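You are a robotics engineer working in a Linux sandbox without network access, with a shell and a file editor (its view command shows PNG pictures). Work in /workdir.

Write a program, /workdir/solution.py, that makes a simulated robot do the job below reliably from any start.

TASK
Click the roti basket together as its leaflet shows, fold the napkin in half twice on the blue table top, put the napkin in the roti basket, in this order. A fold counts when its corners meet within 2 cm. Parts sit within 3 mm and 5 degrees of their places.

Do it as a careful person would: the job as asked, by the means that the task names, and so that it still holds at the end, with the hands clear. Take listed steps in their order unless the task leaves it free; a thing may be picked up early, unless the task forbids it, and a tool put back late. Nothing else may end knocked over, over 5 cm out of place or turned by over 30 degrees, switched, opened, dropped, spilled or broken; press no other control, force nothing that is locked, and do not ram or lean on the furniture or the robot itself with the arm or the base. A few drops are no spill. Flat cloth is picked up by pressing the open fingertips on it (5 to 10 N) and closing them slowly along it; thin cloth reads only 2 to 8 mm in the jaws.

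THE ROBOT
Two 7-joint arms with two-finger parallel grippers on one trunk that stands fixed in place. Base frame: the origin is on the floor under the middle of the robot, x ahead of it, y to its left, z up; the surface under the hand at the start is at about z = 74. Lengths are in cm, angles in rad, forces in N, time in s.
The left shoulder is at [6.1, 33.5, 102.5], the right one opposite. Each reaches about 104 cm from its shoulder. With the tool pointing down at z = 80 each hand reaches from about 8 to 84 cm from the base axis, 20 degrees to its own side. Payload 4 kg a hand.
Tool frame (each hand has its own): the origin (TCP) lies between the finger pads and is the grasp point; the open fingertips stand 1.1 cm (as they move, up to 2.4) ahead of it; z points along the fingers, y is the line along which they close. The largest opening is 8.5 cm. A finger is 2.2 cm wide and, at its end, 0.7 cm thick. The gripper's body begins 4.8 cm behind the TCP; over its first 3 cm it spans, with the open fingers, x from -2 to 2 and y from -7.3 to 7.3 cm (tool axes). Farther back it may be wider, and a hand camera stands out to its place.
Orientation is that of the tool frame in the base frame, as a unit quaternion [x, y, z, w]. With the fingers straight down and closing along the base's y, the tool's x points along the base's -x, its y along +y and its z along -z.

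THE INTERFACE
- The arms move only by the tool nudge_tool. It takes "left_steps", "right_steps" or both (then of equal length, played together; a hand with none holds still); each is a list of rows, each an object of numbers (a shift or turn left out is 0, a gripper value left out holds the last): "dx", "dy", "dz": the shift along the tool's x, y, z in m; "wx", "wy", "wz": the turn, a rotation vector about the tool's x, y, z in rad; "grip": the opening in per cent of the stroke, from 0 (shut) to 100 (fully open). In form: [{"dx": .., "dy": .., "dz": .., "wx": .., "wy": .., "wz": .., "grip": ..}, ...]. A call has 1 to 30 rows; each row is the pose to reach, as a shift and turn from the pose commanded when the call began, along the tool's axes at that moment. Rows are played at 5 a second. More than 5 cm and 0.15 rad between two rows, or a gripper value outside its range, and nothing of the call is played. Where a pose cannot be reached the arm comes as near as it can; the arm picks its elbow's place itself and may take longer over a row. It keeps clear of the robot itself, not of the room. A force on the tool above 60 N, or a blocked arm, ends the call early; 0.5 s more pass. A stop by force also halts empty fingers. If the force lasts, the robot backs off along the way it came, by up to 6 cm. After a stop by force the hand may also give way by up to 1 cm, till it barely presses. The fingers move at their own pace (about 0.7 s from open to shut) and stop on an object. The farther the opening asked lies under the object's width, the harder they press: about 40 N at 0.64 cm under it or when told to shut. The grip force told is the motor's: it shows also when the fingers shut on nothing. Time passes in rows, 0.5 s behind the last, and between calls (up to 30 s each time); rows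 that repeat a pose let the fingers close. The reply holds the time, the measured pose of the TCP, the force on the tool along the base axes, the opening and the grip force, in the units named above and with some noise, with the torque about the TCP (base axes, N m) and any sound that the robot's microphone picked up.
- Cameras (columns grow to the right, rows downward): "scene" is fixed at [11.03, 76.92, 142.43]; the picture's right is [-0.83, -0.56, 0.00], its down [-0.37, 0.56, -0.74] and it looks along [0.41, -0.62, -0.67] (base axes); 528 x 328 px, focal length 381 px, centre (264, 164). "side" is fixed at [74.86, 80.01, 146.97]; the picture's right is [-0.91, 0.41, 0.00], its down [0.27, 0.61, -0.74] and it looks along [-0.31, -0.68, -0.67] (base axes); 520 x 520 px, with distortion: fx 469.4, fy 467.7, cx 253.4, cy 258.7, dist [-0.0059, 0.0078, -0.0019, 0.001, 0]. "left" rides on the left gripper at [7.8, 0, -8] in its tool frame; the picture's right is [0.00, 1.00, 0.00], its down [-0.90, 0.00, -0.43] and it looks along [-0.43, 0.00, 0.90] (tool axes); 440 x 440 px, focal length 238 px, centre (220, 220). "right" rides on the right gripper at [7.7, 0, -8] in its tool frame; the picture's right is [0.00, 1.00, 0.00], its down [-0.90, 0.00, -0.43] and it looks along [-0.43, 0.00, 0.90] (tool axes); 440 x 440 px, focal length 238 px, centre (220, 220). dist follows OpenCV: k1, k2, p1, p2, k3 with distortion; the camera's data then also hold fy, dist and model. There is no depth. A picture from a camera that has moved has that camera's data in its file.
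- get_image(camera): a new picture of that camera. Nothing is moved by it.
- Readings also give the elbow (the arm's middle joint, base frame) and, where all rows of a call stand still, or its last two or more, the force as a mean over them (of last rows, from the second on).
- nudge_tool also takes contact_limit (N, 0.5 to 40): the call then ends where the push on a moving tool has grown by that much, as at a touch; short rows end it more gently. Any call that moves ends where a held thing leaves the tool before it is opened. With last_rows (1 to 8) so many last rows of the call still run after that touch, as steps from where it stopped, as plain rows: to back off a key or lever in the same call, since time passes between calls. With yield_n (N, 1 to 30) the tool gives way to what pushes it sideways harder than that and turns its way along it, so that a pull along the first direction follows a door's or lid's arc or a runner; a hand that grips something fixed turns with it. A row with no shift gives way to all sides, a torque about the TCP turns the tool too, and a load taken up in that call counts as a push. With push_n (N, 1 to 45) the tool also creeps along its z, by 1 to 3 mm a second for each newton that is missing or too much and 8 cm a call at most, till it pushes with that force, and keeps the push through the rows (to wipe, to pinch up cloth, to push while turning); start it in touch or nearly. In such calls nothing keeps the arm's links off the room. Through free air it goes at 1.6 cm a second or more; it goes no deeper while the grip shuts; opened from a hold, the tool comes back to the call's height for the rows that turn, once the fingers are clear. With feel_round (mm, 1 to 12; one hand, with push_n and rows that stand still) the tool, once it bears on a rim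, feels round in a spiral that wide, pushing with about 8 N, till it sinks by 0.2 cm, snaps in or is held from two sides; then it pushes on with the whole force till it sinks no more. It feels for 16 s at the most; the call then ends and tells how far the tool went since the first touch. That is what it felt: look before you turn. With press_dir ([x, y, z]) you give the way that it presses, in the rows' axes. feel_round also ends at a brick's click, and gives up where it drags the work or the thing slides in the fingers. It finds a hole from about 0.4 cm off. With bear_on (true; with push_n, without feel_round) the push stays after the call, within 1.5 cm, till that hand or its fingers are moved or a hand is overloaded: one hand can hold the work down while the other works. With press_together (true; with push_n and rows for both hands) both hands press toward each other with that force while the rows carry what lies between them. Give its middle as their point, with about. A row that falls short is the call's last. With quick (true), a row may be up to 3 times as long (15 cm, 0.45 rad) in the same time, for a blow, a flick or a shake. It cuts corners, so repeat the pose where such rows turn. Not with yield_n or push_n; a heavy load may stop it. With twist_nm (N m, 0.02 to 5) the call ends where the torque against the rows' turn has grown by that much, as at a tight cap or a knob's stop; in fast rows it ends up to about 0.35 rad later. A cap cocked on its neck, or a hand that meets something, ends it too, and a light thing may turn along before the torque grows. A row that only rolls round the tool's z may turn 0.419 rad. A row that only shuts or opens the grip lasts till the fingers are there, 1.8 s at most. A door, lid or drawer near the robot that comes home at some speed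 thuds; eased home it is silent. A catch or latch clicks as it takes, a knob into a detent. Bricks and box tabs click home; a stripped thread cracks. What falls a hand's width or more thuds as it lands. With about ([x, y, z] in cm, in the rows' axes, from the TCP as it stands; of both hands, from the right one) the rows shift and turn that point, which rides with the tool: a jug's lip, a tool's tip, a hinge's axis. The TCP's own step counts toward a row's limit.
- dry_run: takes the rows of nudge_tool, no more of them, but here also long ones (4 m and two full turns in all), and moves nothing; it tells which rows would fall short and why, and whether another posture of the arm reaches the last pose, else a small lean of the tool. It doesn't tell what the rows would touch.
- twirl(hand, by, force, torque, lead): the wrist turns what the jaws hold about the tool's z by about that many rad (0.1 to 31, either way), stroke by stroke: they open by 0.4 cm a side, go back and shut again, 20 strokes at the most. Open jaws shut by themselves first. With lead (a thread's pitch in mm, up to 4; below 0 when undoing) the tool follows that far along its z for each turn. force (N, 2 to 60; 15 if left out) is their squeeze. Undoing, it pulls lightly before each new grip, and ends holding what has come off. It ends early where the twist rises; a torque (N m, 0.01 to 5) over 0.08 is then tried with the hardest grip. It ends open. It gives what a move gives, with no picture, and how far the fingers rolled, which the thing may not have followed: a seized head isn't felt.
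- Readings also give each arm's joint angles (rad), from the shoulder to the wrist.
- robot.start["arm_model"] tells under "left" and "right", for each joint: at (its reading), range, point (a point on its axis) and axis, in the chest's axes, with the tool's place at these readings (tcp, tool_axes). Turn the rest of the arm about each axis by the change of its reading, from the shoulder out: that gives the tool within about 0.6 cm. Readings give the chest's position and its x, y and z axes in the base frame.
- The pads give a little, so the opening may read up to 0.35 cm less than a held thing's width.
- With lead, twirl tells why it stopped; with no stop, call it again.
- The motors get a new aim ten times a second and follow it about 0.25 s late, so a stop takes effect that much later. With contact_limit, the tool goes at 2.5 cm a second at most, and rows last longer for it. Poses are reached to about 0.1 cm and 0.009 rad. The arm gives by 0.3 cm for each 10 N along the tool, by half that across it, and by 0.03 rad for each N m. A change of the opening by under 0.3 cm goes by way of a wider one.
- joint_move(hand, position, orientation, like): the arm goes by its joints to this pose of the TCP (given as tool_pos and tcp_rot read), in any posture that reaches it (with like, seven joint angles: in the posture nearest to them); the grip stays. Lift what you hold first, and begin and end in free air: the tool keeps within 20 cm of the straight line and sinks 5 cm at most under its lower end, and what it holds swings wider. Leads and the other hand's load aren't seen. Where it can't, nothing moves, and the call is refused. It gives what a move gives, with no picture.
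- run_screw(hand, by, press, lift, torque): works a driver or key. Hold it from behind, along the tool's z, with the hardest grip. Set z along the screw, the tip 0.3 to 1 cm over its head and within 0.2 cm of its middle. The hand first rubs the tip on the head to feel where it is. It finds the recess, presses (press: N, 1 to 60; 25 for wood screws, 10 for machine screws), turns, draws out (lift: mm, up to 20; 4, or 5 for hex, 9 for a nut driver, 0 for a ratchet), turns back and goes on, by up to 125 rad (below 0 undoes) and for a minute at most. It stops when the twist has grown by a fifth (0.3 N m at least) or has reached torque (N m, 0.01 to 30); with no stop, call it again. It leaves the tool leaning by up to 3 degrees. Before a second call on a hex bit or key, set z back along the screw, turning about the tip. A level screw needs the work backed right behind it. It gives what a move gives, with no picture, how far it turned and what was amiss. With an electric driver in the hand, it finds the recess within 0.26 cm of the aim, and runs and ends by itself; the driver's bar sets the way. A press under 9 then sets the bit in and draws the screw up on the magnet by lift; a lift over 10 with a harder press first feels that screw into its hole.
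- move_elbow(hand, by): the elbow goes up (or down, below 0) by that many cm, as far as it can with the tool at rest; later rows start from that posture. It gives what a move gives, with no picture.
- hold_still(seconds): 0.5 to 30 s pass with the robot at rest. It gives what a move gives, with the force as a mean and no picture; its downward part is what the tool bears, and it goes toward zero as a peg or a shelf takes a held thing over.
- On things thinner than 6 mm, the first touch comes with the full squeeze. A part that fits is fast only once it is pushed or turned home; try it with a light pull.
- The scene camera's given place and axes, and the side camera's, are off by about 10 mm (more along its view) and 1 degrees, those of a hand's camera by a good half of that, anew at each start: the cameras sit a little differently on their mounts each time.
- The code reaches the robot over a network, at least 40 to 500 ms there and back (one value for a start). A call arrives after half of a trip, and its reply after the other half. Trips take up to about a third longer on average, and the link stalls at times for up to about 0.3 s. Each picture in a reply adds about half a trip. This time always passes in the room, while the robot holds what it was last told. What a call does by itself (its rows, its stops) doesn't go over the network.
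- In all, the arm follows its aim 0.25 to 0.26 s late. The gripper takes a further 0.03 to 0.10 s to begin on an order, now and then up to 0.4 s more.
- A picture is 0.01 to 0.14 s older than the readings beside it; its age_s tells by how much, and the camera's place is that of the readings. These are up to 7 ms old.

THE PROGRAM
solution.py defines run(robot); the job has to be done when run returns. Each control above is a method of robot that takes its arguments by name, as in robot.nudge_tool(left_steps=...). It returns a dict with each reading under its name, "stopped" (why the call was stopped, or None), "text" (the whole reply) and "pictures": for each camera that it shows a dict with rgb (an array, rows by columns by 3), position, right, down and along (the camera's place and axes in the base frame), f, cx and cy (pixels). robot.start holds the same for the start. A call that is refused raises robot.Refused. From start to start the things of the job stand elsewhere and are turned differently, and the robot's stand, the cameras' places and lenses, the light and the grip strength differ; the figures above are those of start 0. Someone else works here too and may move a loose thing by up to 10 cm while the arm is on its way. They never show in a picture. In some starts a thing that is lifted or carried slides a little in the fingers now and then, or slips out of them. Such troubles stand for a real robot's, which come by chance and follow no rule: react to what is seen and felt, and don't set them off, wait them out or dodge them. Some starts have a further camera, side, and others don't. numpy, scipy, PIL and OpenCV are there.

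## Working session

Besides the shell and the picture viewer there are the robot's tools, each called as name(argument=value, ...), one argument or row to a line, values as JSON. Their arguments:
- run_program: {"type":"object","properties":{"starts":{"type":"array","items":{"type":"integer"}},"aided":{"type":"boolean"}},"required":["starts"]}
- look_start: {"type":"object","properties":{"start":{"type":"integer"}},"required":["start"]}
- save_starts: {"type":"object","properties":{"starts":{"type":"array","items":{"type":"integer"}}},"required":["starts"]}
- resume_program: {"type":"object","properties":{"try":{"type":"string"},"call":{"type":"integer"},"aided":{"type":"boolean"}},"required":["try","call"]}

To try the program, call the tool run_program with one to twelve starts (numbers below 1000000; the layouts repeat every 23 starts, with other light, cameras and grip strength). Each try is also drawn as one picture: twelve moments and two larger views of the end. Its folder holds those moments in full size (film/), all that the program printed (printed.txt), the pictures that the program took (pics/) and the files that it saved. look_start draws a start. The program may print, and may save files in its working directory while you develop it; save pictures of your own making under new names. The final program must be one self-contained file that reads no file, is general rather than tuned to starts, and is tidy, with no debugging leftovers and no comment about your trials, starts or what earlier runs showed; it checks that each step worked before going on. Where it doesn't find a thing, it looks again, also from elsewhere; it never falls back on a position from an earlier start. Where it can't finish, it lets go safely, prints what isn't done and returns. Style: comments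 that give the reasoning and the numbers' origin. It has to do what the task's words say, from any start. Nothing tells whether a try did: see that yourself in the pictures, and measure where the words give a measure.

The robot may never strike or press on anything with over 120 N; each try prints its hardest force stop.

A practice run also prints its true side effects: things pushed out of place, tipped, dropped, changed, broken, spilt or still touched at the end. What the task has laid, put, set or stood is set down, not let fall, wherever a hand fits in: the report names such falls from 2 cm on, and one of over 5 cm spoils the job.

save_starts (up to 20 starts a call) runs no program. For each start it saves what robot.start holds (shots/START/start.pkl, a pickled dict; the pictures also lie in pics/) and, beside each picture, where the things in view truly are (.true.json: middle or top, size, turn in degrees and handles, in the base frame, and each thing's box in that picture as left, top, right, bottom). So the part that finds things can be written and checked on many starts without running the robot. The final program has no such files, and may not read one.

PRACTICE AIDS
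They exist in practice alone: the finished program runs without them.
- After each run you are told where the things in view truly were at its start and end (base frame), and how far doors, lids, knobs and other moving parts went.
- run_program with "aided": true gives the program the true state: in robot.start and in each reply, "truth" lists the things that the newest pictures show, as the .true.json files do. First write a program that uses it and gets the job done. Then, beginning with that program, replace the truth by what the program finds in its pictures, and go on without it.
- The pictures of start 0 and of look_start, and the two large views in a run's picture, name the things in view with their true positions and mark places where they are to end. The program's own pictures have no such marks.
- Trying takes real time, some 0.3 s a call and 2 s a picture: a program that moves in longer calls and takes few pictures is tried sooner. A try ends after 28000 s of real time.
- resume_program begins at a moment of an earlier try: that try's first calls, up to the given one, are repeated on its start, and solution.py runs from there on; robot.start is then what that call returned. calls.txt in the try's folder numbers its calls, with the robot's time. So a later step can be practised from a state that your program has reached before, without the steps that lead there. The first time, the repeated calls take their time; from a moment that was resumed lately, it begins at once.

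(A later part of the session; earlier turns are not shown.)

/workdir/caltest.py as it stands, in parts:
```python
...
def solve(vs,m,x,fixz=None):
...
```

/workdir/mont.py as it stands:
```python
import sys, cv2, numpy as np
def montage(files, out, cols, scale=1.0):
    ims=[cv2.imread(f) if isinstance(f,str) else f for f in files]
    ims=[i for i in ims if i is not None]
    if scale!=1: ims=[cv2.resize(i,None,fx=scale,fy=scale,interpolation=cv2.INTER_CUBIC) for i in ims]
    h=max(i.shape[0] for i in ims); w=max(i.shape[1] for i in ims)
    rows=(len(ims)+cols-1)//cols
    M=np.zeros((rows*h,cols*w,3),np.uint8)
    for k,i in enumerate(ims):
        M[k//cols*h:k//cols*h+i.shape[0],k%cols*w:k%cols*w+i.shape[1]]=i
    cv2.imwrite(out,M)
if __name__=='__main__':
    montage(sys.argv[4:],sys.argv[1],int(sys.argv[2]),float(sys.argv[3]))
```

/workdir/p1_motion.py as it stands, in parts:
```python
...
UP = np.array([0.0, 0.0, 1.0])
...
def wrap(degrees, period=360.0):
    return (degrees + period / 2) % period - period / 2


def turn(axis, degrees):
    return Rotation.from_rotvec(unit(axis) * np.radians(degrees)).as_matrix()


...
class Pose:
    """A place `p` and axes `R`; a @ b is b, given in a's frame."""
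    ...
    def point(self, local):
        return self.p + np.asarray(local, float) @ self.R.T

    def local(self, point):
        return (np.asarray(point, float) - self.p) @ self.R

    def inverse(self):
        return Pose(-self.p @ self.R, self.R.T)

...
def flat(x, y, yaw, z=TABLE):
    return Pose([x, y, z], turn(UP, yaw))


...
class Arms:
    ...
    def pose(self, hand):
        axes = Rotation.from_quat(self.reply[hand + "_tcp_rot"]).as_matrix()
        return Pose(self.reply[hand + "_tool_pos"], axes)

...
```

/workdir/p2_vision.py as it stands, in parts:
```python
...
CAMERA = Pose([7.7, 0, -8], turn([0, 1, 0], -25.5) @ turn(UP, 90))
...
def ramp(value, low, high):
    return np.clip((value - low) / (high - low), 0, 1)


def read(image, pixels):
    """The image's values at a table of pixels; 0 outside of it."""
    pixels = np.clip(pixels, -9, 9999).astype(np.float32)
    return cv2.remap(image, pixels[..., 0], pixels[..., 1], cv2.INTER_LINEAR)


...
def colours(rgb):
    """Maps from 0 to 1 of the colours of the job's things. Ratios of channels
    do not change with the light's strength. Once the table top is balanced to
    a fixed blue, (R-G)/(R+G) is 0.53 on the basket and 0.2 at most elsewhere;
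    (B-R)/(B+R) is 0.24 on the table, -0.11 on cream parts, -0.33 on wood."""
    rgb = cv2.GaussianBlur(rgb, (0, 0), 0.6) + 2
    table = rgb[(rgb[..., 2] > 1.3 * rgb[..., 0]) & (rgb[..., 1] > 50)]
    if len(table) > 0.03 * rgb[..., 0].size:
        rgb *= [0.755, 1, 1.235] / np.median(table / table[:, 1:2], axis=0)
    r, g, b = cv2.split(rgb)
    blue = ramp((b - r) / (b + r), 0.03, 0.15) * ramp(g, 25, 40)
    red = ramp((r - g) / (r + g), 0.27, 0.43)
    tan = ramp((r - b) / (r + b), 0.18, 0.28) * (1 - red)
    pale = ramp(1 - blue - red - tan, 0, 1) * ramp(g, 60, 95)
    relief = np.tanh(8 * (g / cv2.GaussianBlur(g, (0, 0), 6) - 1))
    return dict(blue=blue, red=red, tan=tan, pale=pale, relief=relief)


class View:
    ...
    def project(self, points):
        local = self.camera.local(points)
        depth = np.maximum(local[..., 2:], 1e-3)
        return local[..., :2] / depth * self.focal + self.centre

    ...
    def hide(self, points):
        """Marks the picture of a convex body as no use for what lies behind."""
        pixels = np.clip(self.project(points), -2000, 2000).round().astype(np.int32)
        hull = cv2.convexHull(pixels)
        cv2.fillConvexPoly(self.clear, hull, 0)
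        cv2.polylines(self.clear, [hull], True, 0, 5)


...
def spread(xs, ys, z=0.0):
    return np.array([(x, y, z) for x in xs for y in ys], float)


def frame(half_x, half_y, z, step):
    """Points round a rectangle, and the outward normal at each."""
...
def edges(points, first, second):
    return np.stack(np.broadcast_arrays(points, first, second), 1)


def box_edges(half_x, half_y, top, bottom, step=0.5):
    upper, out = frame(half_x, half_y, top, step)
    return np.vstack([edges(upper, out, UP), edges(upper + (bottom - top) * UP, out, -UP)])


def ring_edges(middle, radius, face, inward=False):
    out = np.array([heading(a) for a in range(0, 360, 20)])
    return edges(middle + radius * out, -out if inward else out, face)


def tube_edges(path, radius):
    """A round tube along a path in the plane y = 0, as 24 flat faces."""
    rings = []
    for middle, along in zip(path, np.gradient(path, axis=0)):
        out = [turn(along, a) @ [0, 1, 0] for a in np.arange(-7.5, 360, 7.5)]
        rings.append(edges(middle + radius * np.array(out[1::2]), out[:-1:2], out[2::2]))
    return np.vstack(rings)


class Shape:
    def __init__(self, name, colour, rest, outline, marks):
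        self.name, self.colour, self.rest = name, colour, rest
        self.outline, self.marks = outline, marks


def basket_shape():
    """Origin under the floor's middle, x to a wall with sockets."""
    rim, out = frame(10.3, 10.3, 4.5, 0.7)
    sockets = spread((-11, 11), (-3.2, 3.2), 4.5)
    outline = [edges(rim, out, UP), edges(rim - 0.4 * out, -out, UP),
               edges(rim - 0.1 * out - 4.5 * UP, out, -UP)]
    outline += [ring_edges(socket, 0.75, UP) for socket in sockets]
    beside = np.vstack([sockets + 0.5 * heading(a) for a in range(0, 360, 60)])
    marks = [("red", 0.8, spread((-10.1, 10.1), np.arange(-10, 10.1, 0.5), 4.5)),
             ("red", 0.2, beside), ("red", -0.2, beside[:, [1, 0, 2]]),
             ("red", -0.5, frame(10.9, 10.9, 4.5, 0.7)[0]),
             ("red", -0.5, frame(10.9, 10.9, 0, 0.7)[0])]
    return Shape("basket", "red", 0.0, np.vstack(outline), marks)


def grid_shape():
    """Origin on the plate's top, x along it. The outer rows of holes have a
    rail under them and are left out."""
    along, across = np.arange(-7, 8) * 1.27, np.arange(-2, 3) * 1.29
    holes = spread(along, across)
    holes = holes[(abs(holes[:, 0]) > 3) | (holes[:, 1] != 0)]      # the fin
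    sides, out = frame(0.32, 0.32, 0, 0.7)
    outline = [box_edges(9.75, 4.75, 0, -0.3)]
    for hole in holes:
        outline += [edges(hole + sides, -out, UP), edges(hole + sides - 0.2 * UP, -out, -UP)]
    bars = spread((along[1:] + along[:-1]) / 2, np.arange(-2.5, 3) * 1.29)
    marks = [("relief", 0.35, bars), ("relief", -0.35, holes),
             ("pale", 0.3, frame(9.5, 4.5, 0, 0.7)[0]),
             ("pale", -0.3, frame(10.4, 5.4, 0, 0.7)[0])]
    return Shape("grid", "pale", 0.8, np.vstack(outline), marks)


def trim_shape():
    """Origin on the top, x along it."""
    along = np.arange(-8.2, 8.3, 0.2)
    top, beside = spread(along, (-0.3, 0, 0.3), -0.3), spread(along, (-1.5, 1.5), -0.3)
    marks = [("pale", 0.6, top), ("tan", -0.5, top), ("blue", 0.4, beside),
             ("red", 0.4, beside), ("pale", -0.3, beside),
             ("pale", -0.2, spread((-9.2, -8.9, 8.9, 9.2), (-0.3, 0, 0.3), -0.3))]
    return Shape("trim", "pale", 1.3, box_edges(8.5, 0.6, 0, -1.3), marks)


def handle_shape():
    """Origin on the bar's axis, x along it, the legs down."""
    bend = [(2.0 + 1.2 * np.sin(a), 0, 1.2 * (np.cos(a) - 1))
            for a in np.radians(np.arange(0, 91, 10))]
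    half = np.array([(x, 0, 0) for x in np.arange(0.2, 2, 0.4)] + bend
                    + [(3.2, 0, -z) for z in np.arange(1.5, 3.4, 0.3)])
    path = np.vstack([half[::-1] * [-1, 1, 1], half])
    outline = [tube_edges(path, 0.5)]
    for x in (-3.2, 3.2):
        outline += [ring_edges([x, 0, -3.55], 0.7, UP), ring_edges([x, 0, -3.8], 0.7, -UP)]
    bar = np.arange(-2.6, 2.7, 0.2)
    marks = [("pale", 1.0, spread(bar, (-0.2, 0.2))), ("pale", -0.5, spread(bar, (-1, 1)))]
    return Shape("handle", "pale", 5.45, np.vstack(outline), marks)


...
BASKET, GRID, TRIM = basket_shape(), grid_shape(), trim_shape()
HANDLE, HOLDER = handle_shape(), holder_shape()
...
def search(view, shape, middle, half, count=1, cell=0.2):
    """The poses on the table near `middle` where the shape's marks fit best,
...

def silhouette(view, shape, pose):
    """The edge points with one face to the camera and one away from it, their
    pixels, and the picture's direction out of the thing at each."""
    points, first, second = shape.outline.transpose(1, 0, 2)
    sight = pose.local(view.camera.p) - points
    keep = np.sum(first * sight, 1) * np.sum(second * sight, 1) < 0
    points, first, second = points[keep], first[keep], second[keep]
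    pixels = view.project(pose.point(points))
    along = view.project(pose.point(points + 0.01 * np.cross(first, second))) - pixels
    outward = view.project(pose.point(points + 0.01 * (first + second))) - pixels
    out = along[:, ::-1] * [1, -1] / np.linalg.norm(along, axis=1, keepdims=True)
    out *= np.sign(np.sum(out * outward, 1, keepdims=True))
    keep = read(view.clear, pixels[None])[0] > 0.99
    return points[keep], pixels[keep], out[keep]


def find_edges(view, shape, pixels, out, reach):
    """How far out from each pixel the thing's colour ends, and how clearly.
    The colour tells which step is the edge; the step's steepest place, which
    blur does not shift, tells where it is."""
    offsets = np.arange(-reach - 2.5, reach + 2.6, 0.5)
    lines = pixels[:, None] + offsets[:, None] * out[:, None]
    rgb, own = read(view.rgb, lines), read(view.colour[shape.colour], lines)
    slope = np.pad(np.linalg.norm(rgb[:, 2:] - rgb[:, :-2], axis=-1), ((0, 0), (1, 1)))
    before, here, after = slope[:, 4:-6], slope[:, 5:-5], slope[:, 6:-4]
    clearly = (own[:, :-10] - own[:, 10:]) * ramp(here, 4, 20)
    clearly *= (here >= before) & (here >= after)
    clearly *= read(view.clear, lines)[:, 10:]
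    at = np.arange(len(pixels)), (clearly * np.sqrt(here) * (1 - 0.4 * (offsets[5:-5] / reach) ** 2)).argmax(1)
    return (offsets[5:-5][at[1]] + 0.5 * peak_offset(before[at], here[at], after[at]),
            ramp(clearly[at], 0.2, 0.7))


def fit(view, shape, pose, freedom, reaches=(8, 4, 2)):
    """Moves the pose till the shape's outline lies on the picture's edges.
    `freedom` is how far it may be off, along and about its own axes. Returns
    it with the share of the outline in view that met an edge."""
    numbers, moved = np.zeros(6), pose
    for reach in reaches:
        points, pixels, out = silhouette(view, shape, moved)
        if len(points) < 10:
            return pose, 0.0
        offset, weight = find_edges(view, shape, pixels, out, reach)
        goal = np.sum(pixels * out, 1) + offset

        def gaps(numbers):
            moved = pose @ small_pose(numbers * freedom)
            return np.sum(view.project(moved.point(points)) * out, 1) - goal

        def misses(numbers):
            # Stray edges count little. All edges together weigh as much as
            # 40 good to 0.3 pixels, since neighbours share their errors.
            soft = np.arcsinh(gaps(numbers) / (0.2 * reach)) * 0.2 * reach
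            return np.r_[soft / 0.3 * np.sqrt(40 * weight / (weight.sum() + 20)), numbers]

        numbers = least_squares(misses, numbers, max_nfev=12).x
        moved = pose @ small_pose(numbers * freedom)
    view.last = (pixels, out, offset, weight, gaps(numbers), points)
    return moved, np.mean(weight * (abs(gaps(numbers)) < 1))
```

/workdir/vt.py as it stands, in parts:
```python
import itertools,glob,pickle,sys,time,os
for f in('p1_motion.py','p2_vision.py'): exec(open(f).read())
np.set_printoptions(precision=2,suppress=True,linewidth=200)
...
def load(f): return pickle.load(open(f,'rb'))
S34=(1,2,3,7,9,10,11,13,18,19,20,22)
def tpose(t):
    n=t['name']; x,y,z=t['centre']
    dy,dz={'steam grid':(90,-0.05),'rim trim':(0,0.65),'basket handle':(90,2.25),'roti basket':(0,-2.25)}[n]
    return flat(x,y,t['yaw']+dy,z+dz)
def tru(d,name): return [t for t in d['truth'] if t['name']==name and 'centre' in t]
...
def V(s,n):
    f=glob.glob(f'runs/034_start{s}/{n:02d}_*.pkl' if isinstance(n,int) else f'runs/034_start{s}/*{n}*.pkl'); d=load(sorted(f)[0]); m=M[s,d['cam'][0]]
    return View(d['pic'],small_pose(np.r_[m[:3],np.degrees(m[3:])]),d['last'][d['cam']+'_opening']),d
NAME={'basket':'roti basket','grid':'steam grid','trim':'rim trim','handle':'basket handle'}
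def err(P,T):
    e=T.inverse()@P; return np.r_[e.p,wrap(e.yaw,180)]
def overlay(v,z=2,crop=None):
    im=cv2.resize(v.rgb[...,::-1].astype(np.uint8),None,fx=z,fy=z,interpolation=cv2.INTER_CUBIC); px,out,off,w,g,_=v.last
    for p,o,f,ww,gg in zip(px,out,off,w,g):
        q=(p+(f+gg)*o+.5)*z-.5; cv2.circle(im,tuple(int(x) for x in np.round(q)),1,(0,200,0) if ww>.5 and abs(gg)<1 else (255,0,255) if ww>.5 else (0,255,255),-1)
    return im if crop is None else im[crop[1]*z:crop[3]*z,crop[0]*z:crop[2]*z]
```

View /workdir/v/a.png

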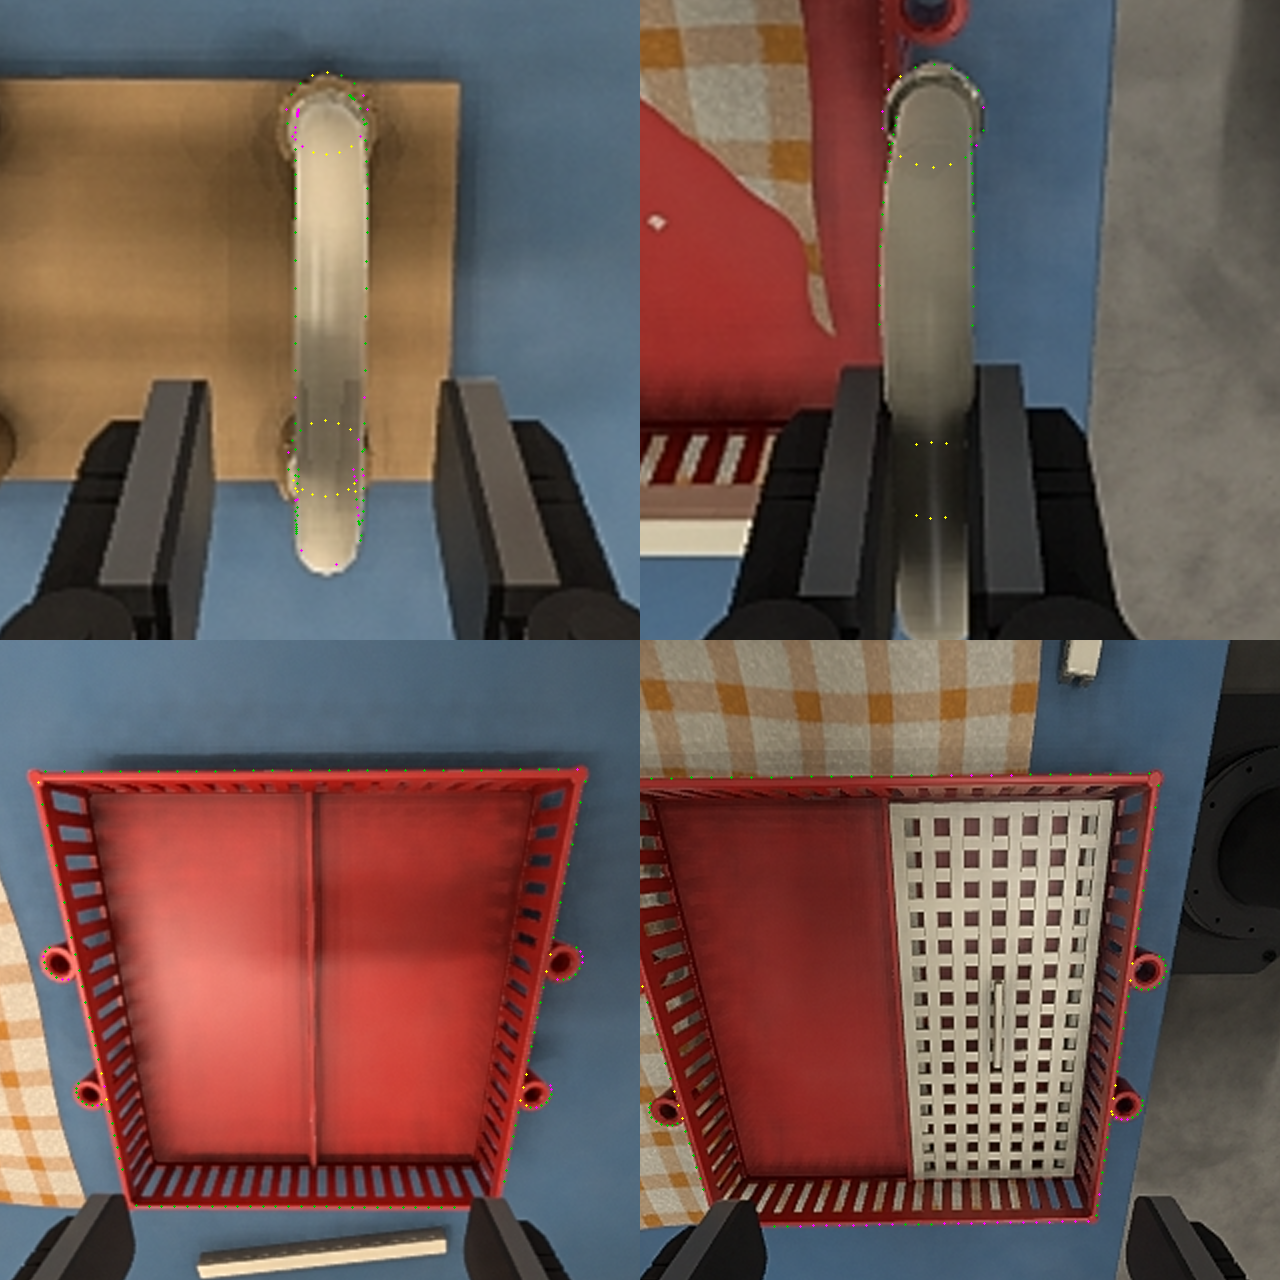

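```bash
cd /workdir && python - <<'E'
s=open('p2_vision.py').read()
a=s.index('def tube_edges'); b=s.index('def basket_shape')
s=s[:a]+'''def tube_edges(path, radius):
    """A round tube along a path in the plane y = 0, cut into flat faces."""
    def normals(angles):
        return np.array([[turn(along, a) @ [0, 1, 0] for a in angles]
                         for along in np.gradient(path, axis=0)])

    angles = np.arange(0, 360, 15)
    out, before, after = normals(angles), normals(angles - 7.5), normals(angles + 7.5)
    skin = path[:, None] + radius * out
    lengthwise = [part.reshape(-1, 3) for part in (skin, before, after)]
    across = [part.reshape(-1, 3) for part in ((skin[1:] + skin[:-1]) / 2, out[1:], out[:-1])]
    return np.vstack([edges(*lengthwise), edges(*across)])


class Shape:
    """`rest` is the origin's height over the table. `core` lists balls inside
    the thing, as (middle, radius), which hide parts of its own outline."""

    def __init__(self, name, colour, rest, outline, marks, core=()):
        self.name, self.colour, self.rest = name, colour, rest
        self.outline, self.marks, self.core = outline, marks, core


'''+s[b:]
a=s.index('def silhouette'); b=s.index('def find_edges')
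s=s[:a]+'''def silhouette(view, shape, pose):
    """The edge points with one face to the camera and one away from it, their
    pixels, and the picture's direction out of the thing at each."""
    points, first, second = shape.outline.transpose(1, 0, 2)
    sight = pose.local(view.camera.p) - points
    sight /= np.linalg.norm(sight, axis=1, keepdims=True)
    a, b = np.sum(first * sight, 1), np.sum(second * sight, 1)
    keep = a * b < 0
    for middle, radius in shape.core:
        keep[keep] = np.linalg.norm(np.cross(points[keep] - middle, sight[keep]), axis=1) > radius
    pixels = view.project(pose.point(points))
    keep &= read(view.clear, pixels[None])[0] > 0.99
    # This blend of the two normals is square to the line of sight.
    out = (first * abs(b)[:, None] + second * abs(a)[:, None])[keep]
    out = (out @ pose.R.T @ view.camera.R)[:, :2]
    return points[keep], pixels[keep], out / np.linalg.norm(out, axis=1, keepdims=True)


'''+s[b:]
s=s.replace('''    pale = ramp(1 - blue - red - tan, 0, 1) * ramp(g, 60, 95)
''','''    grey = ramp(1 - blue - red - tan, 0, 1)
    pale = grey * ramp(g, 60, 95)
''').replace("tan=tan, pale=pale","tan=tan, grey=grey, pale=pale")
s=s.replace('''return Shape("handle", "pale", 5.45, np.vstack(outline), marks)''','''return Shape("handle", "grey", 5.45, np.vstack(outline), marks, [(p, 0.47) for p in path])''')
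s=s.replace("view.last = (pixels, out, offset, weight, gaps(numbers), points)","view.last = (pixels, out, offset, weight, gaps(numbers), points)")
open('p2_vision.py','w').write(s)
E
cat > t4.py <<'E'
exec(open('vt.py').read())
from scipy.spatial import cKDTree
def basket_o(hx,hy,z,band,bx,sx,sy,sr,sz):
    rim,out=frame(10.3,10.3,0,0.7); rim=rim*[hx/10.3,hy/10.3,1]+z*UP
    o=[edges(rim,out,UP),edges(rim-band*out,-out,UP),edges(rim-bx*out-z*UP,out,-UP)]
    return np.vstack(o+[ring_edges(s,sr,UP) for s in spread((-sx,sx),(-sy,sy),sz)])
def grid_o(hx,hy,th,px,py,h,d):
    holes=spread(np.arange(-7,8)*px,np.arange(-2,3)*py); holes=holes[(abs(holes[:,0])>3)|(holes[:,1]!=0)]; sides,out=frame(h,h,0,0.7)
    b=box_edges(9.75,4.75,0,-1); b[:,0]*=[hx/9.75,hy/4.75,th]; o=[b]
    for hole in holes: o+=[edges(hole+sides,-out,UP),edges(hole+sides-d*UP,-out,-UP)]
    return np.vstack(o)
def trim_o(hx,hy,top,bot):
    b=box_edges(8.5,.6,0,-1); b[:,0]*=[hx/8.5,hy/.6,top+bot]; b[:,0,2]+=top; return b
def handle_o(lx,rb,r,z0,cr,c1,c2):
    bend=[(lx-rb+rb*np.sin(a),0,z0+rb*(np.cos(a)-1)) for a in np.radians(np.arange(0,91,10))]
    half=np.array([(x*(lx-rb)/2,0,z0) for x in np.arange(.2,2,.4)]+bend+[(lx,0,-z) for z in np.linspace(rb+.3,3.3,7)])
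    path=np.vstack([half[::-1]*[-1,1,1],half]); o=[tube_edges(path,r)]; HANDLE.core=[(p,r-.03) for p in path]
    for x in(-lx,lx): o+=[ring_edges([x,0,-c1],cr,UP),ring_edges([x,0,-c2],cr,-UP)]
    return np.vstack(o)
J={'basket':(BASKET,basket_o,[10.3,10.3,4.5,.4,.1,11,3.2,.75,4.5],('blook','bdone','griddone','gridlook','cal')),
 'grid':(GRID,grid_o,[9.75,4.75,.3,1.27,1.29,.32,.2],('gridlook','gridpre','cal')),
 'trim':(TRIM,trim_o,[8.5,.6,0,1.3],('trimlook','trimpre','blook','bpre','cal')),
 'handle':(HANDLE,handle_o,[3.2,1.2,.5,0,.7,3.55,3.8],('handlelook','handlepre','handledone','handlehov','gridlook','blook'))}
sh,fn,p,tags=J[sys.argv[1]]; p=np.array(p,float); D=[]
for s in S34:
  for f in sorted(glob.glob(f'runs/034_start{s}/*.pkl')):
    n=int(os.path.basename(f)[:2]); tag=os.path.basename(f).split('_')[1]
    if tag not in tags or (n>29 and sh is BASKET): continue
    d=load(f)
    T=[tpose(t) for t in tru(d,NAME[sh.name]) if t['tilt']<1]
    if not T: continue
    v,d=V(s,n); T=[P for P in T if np.linalg.norm(P.p-v.camera.p)<27 and 30<v.project(P.p)[0]<410 and 30<v.project(P.p)[1]<300]
    v.colour={sh.colour:v.colour[sh.colour]}
    D+=[[v,P] for P in T]
D=D[:150]; print(len(D)); ONT=np.array([1,1,.001,.001,.001,5])
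for it in range(3):
    sh.outline=fn(*p); dO=[(fn(*(p+1e-3*e))[:,0]-fn(*p)[:,0])/1e-3 for e in np.eye(len(p))]; sh.outline=fn(*p); tree=cKDTree(sh.outline[:,0]); A=[];B=[]
    for e in D:
        v,P=e; P,sup=fit(v,sh,P,ONT,(4,2)); e[1]=P
        if sup<.4: continue
        px,out,off,w,g,pts=v.last; i=tree.query(pts)[1]; f=lambda X:np.sum(v.project(X)*out,1); f0=f(P.point(pts)); w=np.sqrt(w/(1+(g/.5)**2))
        Jp=np.stack([(f(P.point(pts+1e-3*d[i]))-f0)/1e-3 for d in dO],1)*w[:,None]; Jq=np.stack([(f((P@flat(*(1e-3*e),0)).point(pts))-f0)/1e-3 for e in np.eye(3)],1)*w[:,None]
        Pr=lambda X:X-Jq@np.linalg.lstsq(Jq,X,rcond=None)[0]; A.append(Pr(Jp)); B.append(Pr(g*w))
    A=np.vstack(A); B=np.concatenate(B); H=A.T@A+np.eye(len(p))*20; p=p-np.linalg.solve(H,A.T@B); print(np.round(p,3).tolist(),'rms',round(B.std(),3))
print(np.sqrt(np.diag(np.linalg.inv(H))).round(3).tolist())
E
for k in basket grid trim handle; do echo $k; python t4.py $k; done
```

```text
basket
31
[10.334, 10.33, 4.43, 0.4, 0.1, 10.978, 3.211, 0.773, 4.442] rms 0.29
[10.347, 10.341, 4.4, 0.4, 0.1, 10.966, 3.216, 0.785, 4.419] rms 0.284
[10.354, 10.348, 4.381, 0.4, 0.1, 10.963, 3.219, 0.79, 4.406] rms 0.282
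[0.046, 0.046, 0.091, 0.224, 0.224, 0.05, 0.015, 0.007, 0.091]
grid
53
[9.773, 4.778, 0.127, 1.267, 1.28, 0.322, 0.099] rms 0.303
[9.781, 4.785, 0.07, 1.266, 1.277, 0.322, 0.044] rms 0.255
[9.784, 4.787, 0.048, 1.265, 1.276, 0.322, 0.023] rms 0.241
[0.002, 0.001, 0.022, 0.0, 0.001, 0.001, 0.006]
trim
77
[8.488, 0.597, 0.014, 1.243] rms 0.19
[8.483, 0.596, 0.021, 1.224] rms 0.192
[8.481, 0.596, 0.024, 1.219] rms 0.193
[0.019, 0.002, 0.033, 0.036]
handle
110
[3.222, 1.337, 0.509, -0.136, 0.691, 3.553, 3.887] rms 0.281
[3.228, 1.419, 0.514, -0.196, 0.688, 3.537, 3.864] rms 0.266
[3.226, 1.443, 0.514, -0.2, 0.69, 3.519, 3.785] rms 0.245
[0.01, 0.015, 0.002, 0.043, 0.004, 0.057, 0.058]
```

```bash
cd /workdir && python - <<'E'
s=open('p2_vision.py').read()
s=s.replace('''    rim, out = frame(10.3, 10.3, 4.5, 0.7)
    sockets = spread((-11, 11), (-3.2, 3.2), 4.5)
    outline = [edges(rim, out, UP), edges(rim - 0.4 * out, -out, UP),
               edges(rim - 0.1 * out - 4.5 * UP, out, -UP)]
    outline += [ring_edges(socket, 0.75, UP) for socket in sockets]''','''    rim, out = frame(10.33, 10.33, 4.4, 0.7)
    sockets = spread((-10.92, 10.92), (-3.21, 3.21), 4.5)
    outline = [edges(rim, out, UP), edges(rim - 0.45 * out, -out, UP),
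               edges(rim - 0.13 * out - 4.4 * UP, out, -UP)]
    outline += [ring_edges(socket, 0.78, UP) for socket in sockets]''')
s=s.replace("np.arange(-7, 8) * 1.27, np.arange(-2, 3) * 1.29","np.arange(-7, 8) * 1.263, np.arange(-2, 3) * 1.273")
s=s.replace('''    outline = [box_edges(9.75, 4.75, 0, -0.3)]
    for hole in holes:
        outline += [edges(hole + sides, -out, UP), edges(hole + sides - 0.2 * UP, -out, -UP)]
''','''    outline = [box_edges(9.76, 4.77, 0, -0.1)]
    for hole, face in itertools.product(holes, (UP, -UP)):
        outline.append(edges(hole + sides, -out, face))
''').replace("np.arange(-2.5, 3) * 1.29","np.arange(-2.5, 3) * 1.273").replace("box_edges(8.5, 0.6, 0, -1.3)","box_edges(8.49, 0.6, 0, -1.25)")
a=s.index('    bend = [('); b=s.index('    bar = np.arange')
s=s[:a]+'''    bend = [(1.78 + 1.44 * np.sin(a), 0, 1.44 * (np.cos(a) - 1))
            for a in np.radians(np.arange(0, 91, 7.5))]
    half = np.array([(x, 0, 0) for x in np.arange(0.15, 1.7, 0.3)] + bend
                    + [(3.22, 0, -z) for z in np.arange(1.7, 3.3, 0.3)])
    path = np.vstack([half[::-1] * [-1, 1, 1], half])
    outline = [tube_edges(path, 0.51)]
    for x in (-3.22, 3.22):
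        outline += [ring_edges([x, 0, -3.32], 0.69, UP), ring_edges([x, 0, -3.6], 0.69, -UP)]
'''+s[b:]
s=s.replace('"grey", 5.45','"grey", 5.25').replace("(p, 0.47)","(p, 0.48)")
open('p2_vision.py','w').write(s)
s=open('vt.py').read().replace("(90,2.25)","(90,2.05)"); open('vt.py','w').write(s)
E
cat > t3.py <<'E'
exec(open('vt.py').read())
for s in S34:
    d=load(glob.glob(f'runs/034_start{s}/5[38]_*.pkl')[0]); B=tru(d,'roti basket')
    if not B: continue
    B=tpose(B[0]); print(s,B.p[2],[ (n[-4:],B.local(tpose(t).p).round(2).tolist()) for n in('basket handle','rim trim','steam grid') for t in tru(d,n) if t['tilt']<2])
rng=np.random.default_rng(0); R={}
for s in S34:
  for f in sorted(glob.glob(f'runs/034_start{s}/*.pkl')):
    n=int(os.path.basename(f)[:2]); tag=os.path.basename(f).split('_')[1]
    if tag[-3:] not in('hov','low'): continue
    sh={'grid':GRID,'trim':TRIM,'handle':HANDLE}[tag[:-3]]; v,d=V(s,n); T=[t for t in tru(d,NAME[sh.name])]
    if not T or not tru(d,'roti basket'): continue
    t=min(T,key=lambda t:np.linalg.norm(tpose(t).p-v.tool.p)); T=tpose(t); Bt=tpose(tru(d,'roti basket')[0])
    if t['tilt']>1: continue
    g=v.tool.inverse()@T; g0=Pose([g.p[0]+rng.normal(0,.15),0,g.p[2]+rng.normal(0,.15)],g.R)
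    P,sup=fit(v,sh,v.tool@g0,np.array([.5,.1,.5,3 if sh is HANDLE else .5,4,.7]))
    v.hide(P.point(sh.outline[:,0]))
    if sh is not GRID:
        for q in tru(d,'rim trim'): v.hide(tpose(q).point(TRIM.outline[:,0]))
    B,sb=fit(v,BASKET,Bt@flat(*rng.normal(0,.15,2),rng.normal(0,1),0),np.array([1,1,.1,.05,.05,5]))
    foot=np.array([0,0,-4.8 if sh is HANDLE else -1]); e=(B.local(P.point(foot))-Bt.local(T.point(foot)))@Bt.R.T@v.tool.R
    r=np.r_[e,P.R[:,2]@v.tool.R[:,:2]*57-T.R[:,2]@v.tool.R[:,:2]*57,wrap((P.yaw-B.yaw)-(T.yaw-Bt.yaw),180),v.tool.local(P.p)[1],sup,sb]; R.setdefault(tag,[]).append(r)
    if abs(e[:2]).max()>.15: print(s,n,tag,r)
for k,r in R.items(): r=np.array(r); print(k,len(r),'mean',r.mean(0),'sd',r.std(0))
E
python t3.py
```

```text
1 73.95 [('ndle', [10.89, -0.07, 8.1]), ('ndle', [-10.88, -0.03, 8.1]), ('trim', [0.07, 10.08, 5.0]), ('trim', [-0.06, -10.18, 5.0]), ('grid', [-5.04, -0.01, 1.2]), ('grid', [5.16, -0.17, 1.2])]
2 75.05 []
3 74.15 [('ndle', [10.98, 0.04, 8.0]), ('ndle', [-10.89, 0.07, 8.1]), ('trim', [0.06, 10.18, 4.8]), ('grid', [-11.14, 28.35, -73.4]), ('grid', [5.06, -0.18, 1.2])]
7 73.95 [('ndle', [-10.88, -0.03, 8.1]), ('trim', [0.03, -10.07, 5.0]), ('trim', [-0.04, 10.17, 5.0]), ('grid', [-11.98, 57.37, 0.8])]
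9 74.05 [('ndle', [10.93, 0.01, 8.2]), ('ndle', [-10.95, 0.09, 8.2]), ('trim', [-0.02, -10.13, 5.0]), ('grid', [5.18, -0.09, 1.2])]
10 74.85 [('grid', [26.78, -66.22, -0.1])]
11 74.25 [('trim', [-8.51, 20.11, 1.1])]
13 73.95 [('ndle', [10.88, 0.03, 8.1]), ('ndle', [-10.89, 0.07, 8.1]), ('trim', [-0.07, -10.08, 5.0]), ('trim', [-0.04, 10.17, 5.0]), ('grid', [-4.96, 0.2, 1.2]), ('grid', [5.01, 0.21, 1.2])]
18 74.55 []
19 73.95 [('ndle', [10.88, 0.03, 8.1]), ('ndle', [-10.88, -0.03, 8.1]), ('trim', [0.06, 10.18, 5.0]), ('trim', [0.04, -10.17, 5.0]), ('grid', [4.91, 0.2, 1.2])]
20 73.95 [('ndle', [10.89, -0.07, 8.1]), ('ndle', [-10.88, -0.03, 8.1]), ('trim', [0.04, -10.17, 5.0]), ('trim', [-1.34, 10.11, 4.9])]
22 74.25 [('ndle', [10.77, 0.02, 8.4]), ('trim', [0.55, 10.08, 4.9])]
1 50 handlehov [ 0.59 -0.08 -1.55 14.84  2.99  1.11  0.02  0.3   0.79]
1 51 handlelow [-0.14  0.27 -0.06  8.22 -2.22 -0.84 -0.08  0.63  0.82]
2 39 trimlow [-0.04  1.04 -0.65 -7.94 -0.    0.46 -0.07  0.46  0.39]
3 44 handlehov [-0.22  0.2   0.03  0.78 -0.96 -0.39  0.01  0.86  0.38]
3 45 handlelow [-0.13  0.16  0.15  0.76 -0.82 -1.31  0.01  0.81  0.36]
7 20 gridhov [  0.45   8.87   0.5  -10.19 -15.56  -0.5    0.56   0.13   0.81]
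7 21 gridlow [-0.09  7.94  0.08  0.34  0.52 -0.01  0.04  0.02  0.81]
7 32 trimhov [ 0.23  0.05 -0.64  3.85  0.05  0.43  0.06  0.62  0.77]
7 45 handlelow [ 0.   -0.18 -0.31 -0.91  0.46 -0.35 -0.02  0.84  0.42]
7 50 handlehov [-0.19  0.06  0.02  1.18 -1.11  0.05 -0.04  0.42  0.68]
7 51 handlelow [-0.26  0.24 -0.59 16.12 -1.63  0.66 -0.02  0.7   0.49]
9 38 trimhov [ 0.01  0.21 -0.77 -5.94 -0.01 -1.23  0.13  0.49  0.86]
9 44 handlehov [ 0.22  0.01 -0.28 -4.14  0.21  0.53 -0.01  0.79  0.68]
9 45 handlelow [  0.98  -0.1   -0.92 -16.35   0.45   0.85  -0.06   0.6    0.62]
9 50 handlehov [-0.12 -0.25 -0.12  4.47 -0.66 -0.78 -0.05  0.22  0.76]
9 51 handlelow [-0.18 -0.23 -0.48  8.53  0.49 -0.14 -0.01  0.62  0.69]
10 26 gridhov [-0.16 10.33 -0.06  0.   -0.    0.08  0.    0.    0.89]
10 27 gridlow [ 0.07 10.08 -0.06 -0.    0.    0.11 -0.    0.    0.87]
10 45 handlelow [ 0.39 -0.08 -0.58 -5.33 -0.98 -0.91 -0.03  0.71  0.61]
10 50 handlehov [ 0.2   0.06 -0.42 -3.88 -2.33  0.36 -0.03  0.52  0.75]
10 51 handlelow [-0.14  0.15 -0.12  2.72 -1.43  0.11  0.    0.77  0.56]
11 20 gridhov [-0.08  0.22 -0.08  0.16  0.   -0.19 -0.01  0.87  0.89]
11 32 trimhov [ -0.28   0.13  -0.89 -11.38  -0.1   -0.81   0.08   0.42   0.78]
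11 44 handlehov [-0.32 -0.05 -0.08  5.8   0.53 -0.08 -0.    0.56  0.85]
11 45 handlelow [-0.11 -0.18  0.01  1.6   0.53 -0.26 -0.01  0.77  0.8 ]
11 50 handlehov [ 0.17 -0.22 -0.4  -2.88  2.77  0.09 -0.    0.38  0.73]
13 20 gridhov [-0.05  0.16  0.    0.18 -0.14 -0.15 -0.    0.96  0.78]
13 45 handlelow [-0.05 -0.22 -0.45  7.42  3.13  0.79 -0.    0.88  0.61]
13 50 handlehov [-0.34  0.16 -0.37  8.3   0.62 -0.01 -0.02  0.54  0.8 ]
13 51 handlelow [-0.18  0.09 -0.2   7.65  0.11  0.4  -0.02  0.56  0.71]
18 32 trimhov [-0.4   0.11 -0.52 -4.8   0.06 -0.42  0.03  0.63  0.75]
18 33 trimlow [-0.34  0.1  -0.51 -3.45  0.02  0.38  0.03  0.57  0.  ]
19 26 gridhov [-0.15 -0.08 -0.01  0.18  0.03  0.43 -0.02  0.8   0.88]
19 32 trimhov [ 0.69 -0.02 -0.08  1.01  0.06 -0.38  0.02  0.55  0.73]
19 38 trimhov [-0.39  0.03 -0.14 -2.07 -0.03 -0.41  0.01  0.56  0.72]
19 39 trimlow [ 0.06 -1.02 -0.21 -1.   -0.22 -0.3   0.02  0.76  0.29]
19 44 handlehov [ 0.3  -0.01 -0.19 -5.08 -0.09  0.76 -0.03  0.85  0.49]
19 45 handlelow [ 0.24  0.1  -0.15 -3.78 -0.09  0.82 -0.02  0.84  0.31]
19 50 handlehov [-0.22 -0.1  -0.17  6.84 -0.75 -0.19 -0.03  0.35  0.51]
20 44 handlehov [ 0.21  0.36 -0.61 -3.24 -1.74  0.53 -0.03  0.31  0.53]
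20 45 handlelow [ 0.16  0.16 -0.12 -4.65 -0.86  0.11 -0.03  0.6   0.85]
20 50 handlehov [-0.18  0.13 -0.04  5.25 -1.01 -0.14 -0.03  0.27  0.71]
20 51 handlelow [-0.04  0.2  -0.19  5.29 -0.39 -0.34 -0.02  0.5   0.77]
22 44 handlehov [ 0.11 -0.4   0.16 -1.55  2.02  0.49  0.03  0.51  0.29]
22 45 handlelow [ 0.24 -0.22  0.03 -2.41 -0.21  1.02  0.02  0.5   0.17]
22 50 handlehov [-0.22 -0.01  0.09  4.45 -0.87  0.22  0.02  0.41  0.42]
22 51 handlelow [-0.36  0.04 -0.08 -0.96 -0.3   1.13  0.01  0.81  0.41]
gridhov 24 mean [ 0.    0.82  0.02 -0.43 -0.64 -0.04  0.02  0.78  0.85] sd [0.12 2.66 0.12 2.06 3.12 0.37 0.11 0.23 0.07]
gridlow 24 mean [-0.01  0.74  0.03  0.03  0.   -0.06 -0.    0.82  0.85] sd [0.05 2.51 0.05 0.3  0.22 0.3  0.02 0.25 0.06]
trimhov 18 mean [-0.01  0.04 -0.27 -1.46 -0.   -0.14  0.02  0.56  0.73] sd [0.23 0.07 0.37 3.48 0.05 0.47 0.05 0.14 0.08]
trimlow 18 mean [-0.02  0.03 -0.1  -0.57 -0.01 -0.04 -0.    0.61  0.59] sd [0.09 0.35 0.21 2.29 0.06 0.33 0.03 0.14 0.25]
handlehov 19 mean [-0.01 -0.   -0.24  2.11  0.02  0.24 -0.01  0.54  0.63] sd [0.24 0.17 0.37 5.23 1.37 0.45 0.02 0.21 0.16]
handlelow 19 mean [ 0.    0.01 -0.22  1.43 -0.2   0.06 -0.02  0.68  0.57] sd [0.29 0.16 0.26 6.71 1.11 0.7  0.02 0.12 0.2 ]
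```

```bash
cd /workdir && grep -h "inhand" runs/034_start*/log.txt | sed 's/.*inhand//' | tr -d '[]' | awk '{m=sqrt($1*$1+$2*$2+$3*$3); if(m>0.25) print}' | tr '\n' ';'; cat > t3.py <<'E'
exec(open('vt.py').read())
ims=[]
for s,n in((1,50),(1,51),(9,45),(13,45),(13,50),(19,44),(20,44),(7,50),(7,51),(22,44)):
    sh=HANDLE; v,d=V(s,n); T=min([tpose(t) for t in tru(d,NAME[sh.name])],key=lambda p:np.linalg.norm(p.p-v.tool.p))
    g=v.tool.inverse()@T; g0=Pose([g.p[0],0,g.p[2]],g.R)
    P,sup=fit(v,sh,v.tool@g0,np.array([.5,.1,.5,3,4,.7])); y=int(v.project(T.p)[1]); x=int(v.project(T.p)[0]); ims.append(overlay(v,3,(x-40,y-100,x+40,y+80))); print(s,n,err(P,T),sup)
montage(ims,'v/a.png',5)
E
python t3.py
```

```text
 -0.25 -0.05 -0.22; -0.18  0.03 -0.28;   0.19 -10.06   4.73; -0.05  0.12  0.47; 0.   0.08 0.42;  0.1  -0.01 -0.27;  0.14 -0.03 -0.26; -0.06  0.04 -0.28;  0.27 -0.2   0.  ;  0.27 -0.23  0.02;  0.12 -0.06  0.31; 0.05 0.01 0.26;  0.02  0.18 -0.35; -0.04  0.1  -0.25; -0.07  0.06  0.26; -0.13  0.02 -0.35; -0.16 -0.03 -0.41;  0.06 -0.09  0.3 ;  0.11 -0.04  0.24; -0.14  0.11  0.44; -0.09  0.09  0.37;  0.12  0.01 -0.73;  0.06  0.01 -0.66; -0.29  0.02  0.12;  0.02 -0.02  0.3 ; -0.01 -0.05  0.32;1 50 [ 0.39 -0.04  0.47  0.45] 0.4717912
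1 51 [ 0.31  0.04  0.15 -0.83] 0.6323364
9 45 [-0.33 -0.07  0.33  0.79] 0.4414483
13 45 [0.57 0.01 0.26 0.17] 0.83113885
13 50 [ 0.55 -0.02  0.2  -0.03] 0.5212645
19 44 [-0.02 -0.03  0.24  0.61] 0.8569343
20 44 [0.16 0.16 0.5  0.61] 0.3068986
7 50 [ 0.35  0.02 -0.02 -0.22] 0.36244002
7 51 [ 0.42  0.    0.08 -0.24] 0.7321837
22 44 [-0.1  -0.14 -0.04 -0.37] 0.5062733
```

View /workdir/v/a.png

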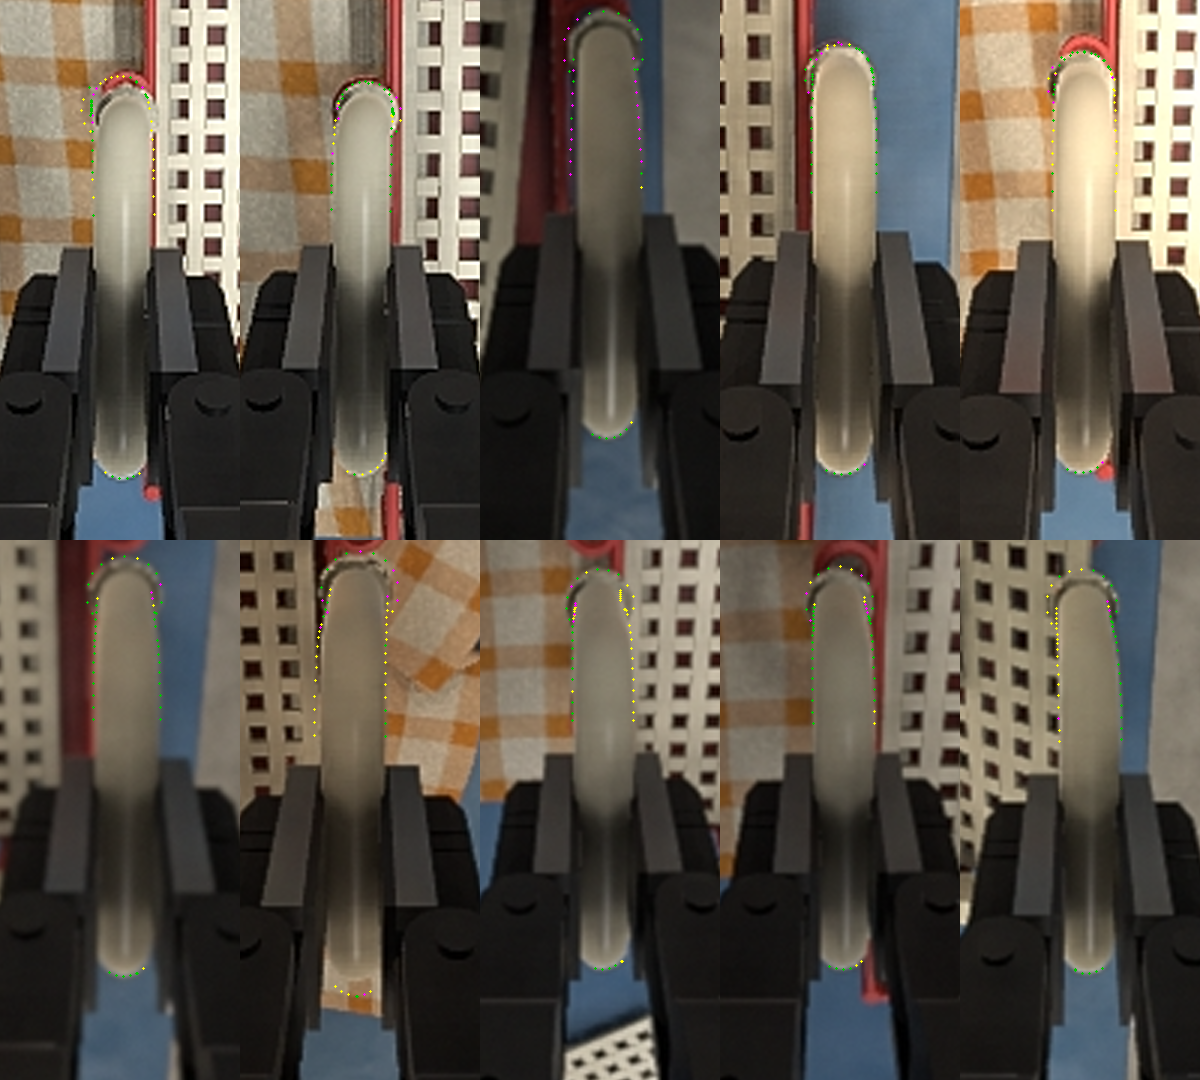

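```bash
cd /workdir && cat > t3.py <<'E'
exec(open('vt.py').read())
for n in range(42,53):
    v,d=V(7,n); h=d['cam']; T=min([tpose(t) for t in tru(d,'basket handle')],key=lambda p:np.linalg.norm(p.p-v.tool.p))
    print(n,d['last']['t'],d['last'][h+'_tool_pos'],v.tool.p,T.p,v.tool.local(T.p),d['pic'].get('age_s'),d['last']['stopped'])
big=[]
for s in S34:
  for f in sorted(glob.glob(f'runs/034_start{s}/*.pkl')):
    d=load(f); h=d['cam']; p=d['pic']; told=Pose(p['position'],np.column_stack([p[k] for k in ("right", "down", "along")]))@CAMERA.inverse(); e=told.p-d['last'][h+'_tool_pos']
    if np.linalg.norm(e)>.3: big.append((s,os.path.basename(f)[:-4],e.round(2).tolist()))
print(big)
E
python t3.py; grep -n "" runs/034_start7/calls.txt | awk -F'[: ]' '1' | sed -n '150,175p' | cut -c1-200
```

```text
42 195.7 [68.1, 26.8, 86.69] [67.78 26.71 86.1 ] [68.   26.8  79.25] [ 0.23 -0.11  6.84] 0.041 None
43 198.0 [68.05, 26.85, 82.93] [67.73 26.75 82.31] [68.   26.8  79.25] [ 0.28 -0.06  3.06] 0.052 None
44 207.0 [38.1, -0.53, 89.47] [38.07 -0.39 88.92] [38.1  -0.6  88.05] [ 0.22 -0.03  0.87] 0.031 None
45 208.6 [38.08, -0.35, 85.38] [38.07 -0.18 84.81] [38.1  -0.4  83.95] [ 0.22 -0.03  0.86] 0.037 None
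46 213.7 [38.02, -0.56, 83.55] [37.99 -0.43 82.94] [38.   -0.6  82.15] [ 0.17 -0.01  0.79] 0.049 None
47 217.3 [43.64, -0.3, 91.0] [43.63 -0.14 90.41] [38.   -0.6  82.25] [0.51 5.65 8.14] 0.035 None
48 220.6 [67.84, 33.72, 86.54] [67.53 33.7  85.93] [68.   33.8  79.25] [ 0.5  -0.12  6.68] 0.038 None
49 223.0 [68.13, 33.84, 82.87] [67.84 33.7  82.27] [68.   33.8  79.25] [ 0.16 -0.11  3.02] 0.042 None
50 232.0 [59.71, -0.58, 89.74] [59.7  -0.44 89.19] [59.7  -0.7  89.05] [ 0.26 -0.    0.14] 0.041 None
51 233.4 [60.01, -0.44, 84.71] [59.99 -0.27 84.15] [60.   -0.5  83.95] [ 0.23 -0.01  0.2 ] 0.053 None
52 238.2 [59.94, -0.58, 82.71] [59.82 -0.48 82.13] [58.8  -0.7  82.45] [ 0.23  1.02 -0.32] 0.028 None
[(7, '01_survey_l', [-0.02, -0.09, -0.62]), (7, '03_cal_l', [-0.14, -0.12, -0.61]), (7, '04_cal_l', [-0.05, -0.11, -0.66]), (7, '05_cal_l', [-0.29, 0.09, -0.64]), (7, '06_cal_l', [-0.35, -0.24, -0.53]), (7, '07_cal_l', [-0.04, -0.39, -0.63]), (7, '18_gridlook_l', [-0.25, -0.26, -0.58]), (7, '19_gridpre_l', [-0.31, -0.26, -0.63]), (7, '20_gridhov_l', [-0.06, 0.15, -0.55]), (7, '21_gridlow_l', [-0.04, 0.18, -0.59]), (7, '22_gridin_l', [-0.06, 0.15, -0.59]), (7, '23_griddone_l', [-0.03, 0.15, -0.63]), (7, '24_gridlook_l', [-0.21, 0.1, -0.55]), (7, '25_gridpre_l', [-0.23, 0.07, -0.59]), (7, '26_gridhov_l', [-0.08, 0.12, -0.59]), (7, '27_gridlow_l', [-0.04, 0.17, -0.58]), (7, '28_gridin_l', [-0.05, 0.16, -0.66]), (7, '29_griddone_l', [-0.03, 0.14, -0.62]), (7, '42_handlelook_l', [-0.32, -0.09, -0.6]), (7, '43_handlepre_l', [-0.32, -0.1, -0.62]), (7, '44_handlehov_l', [-0.03, 0.14, -0.55]), (7, '45_handlelow_l', [-0.01, 0.17, -0.57]), (7, '46_handlein_l', [-0.03, 0.13, -0.61]), (7, '47_handledone_l', [-0.01, 0.16, -0.59]), (7, '48_handlelook_l', [-0.31, -0.02, -0.61]), (7, '49_handlepre_l',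 [-0.29, -0.14, -0.6]), (7, '50_handlehov_l', [-0.01, 0.14, -0.55]), (7, '51_handlelow_l', [-0.02, 0.17, -0.56]), (7, '52_handlein_l', [-0.12, 0.1, -0.58]), (7, '53_handledone_l', [-0.02, 0.14, -0.57]), (18, '22_gridin_l', [0.25, -0.28, 1.17])]
150:150 220.7 s get_image
151:151 222.1 s nudge_tool
152:152 223.0 s nudge_tool
153:153 223.1 s get_image
154:154 225.4 s nudge_tool
155:155 226.6 s nudge_tool
156:156 228.2 s nudge_tool
157:157 232.0 s nudge_tool
158:158 232.2 s get_image
159:159 233.4 s nudge_tool
160:160 233.6 s get_image
161:161 234.4 s nudge_tool
162:162 236.0 s nudge_tool
163:163 238.2 s nudge_tool
164:164 238.4 s get_image
165:165 239.5 s nudge_tool
166:166 240.5 s nudge_tool
167:167 242.0 s nudge_tool
168:168 242.2 s get_image
169:169 246.7 s nudge_tool
170:170 249.8 s nudge_tool
171:171 250.0 s get_image
172:172 251.2 s nudge_tool
173:173 251.4 s get_image
174:174 253.0 s nudge_tool
175:175 255.5 s nudge_tool
```

```bash
cd /workdir
python - <<'E'
from mont import montage
import glob,cv2
d=glob.glob('runs/010*/')[0]
ims=[cv2.imread(d+n+'.png') for n in('h_held','h_see','h_l','h_pre','h_got','h_over')]
montage([i[:440,:440] for i in ims],'v/a.png',3)
E
```

```text
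(no output)
```

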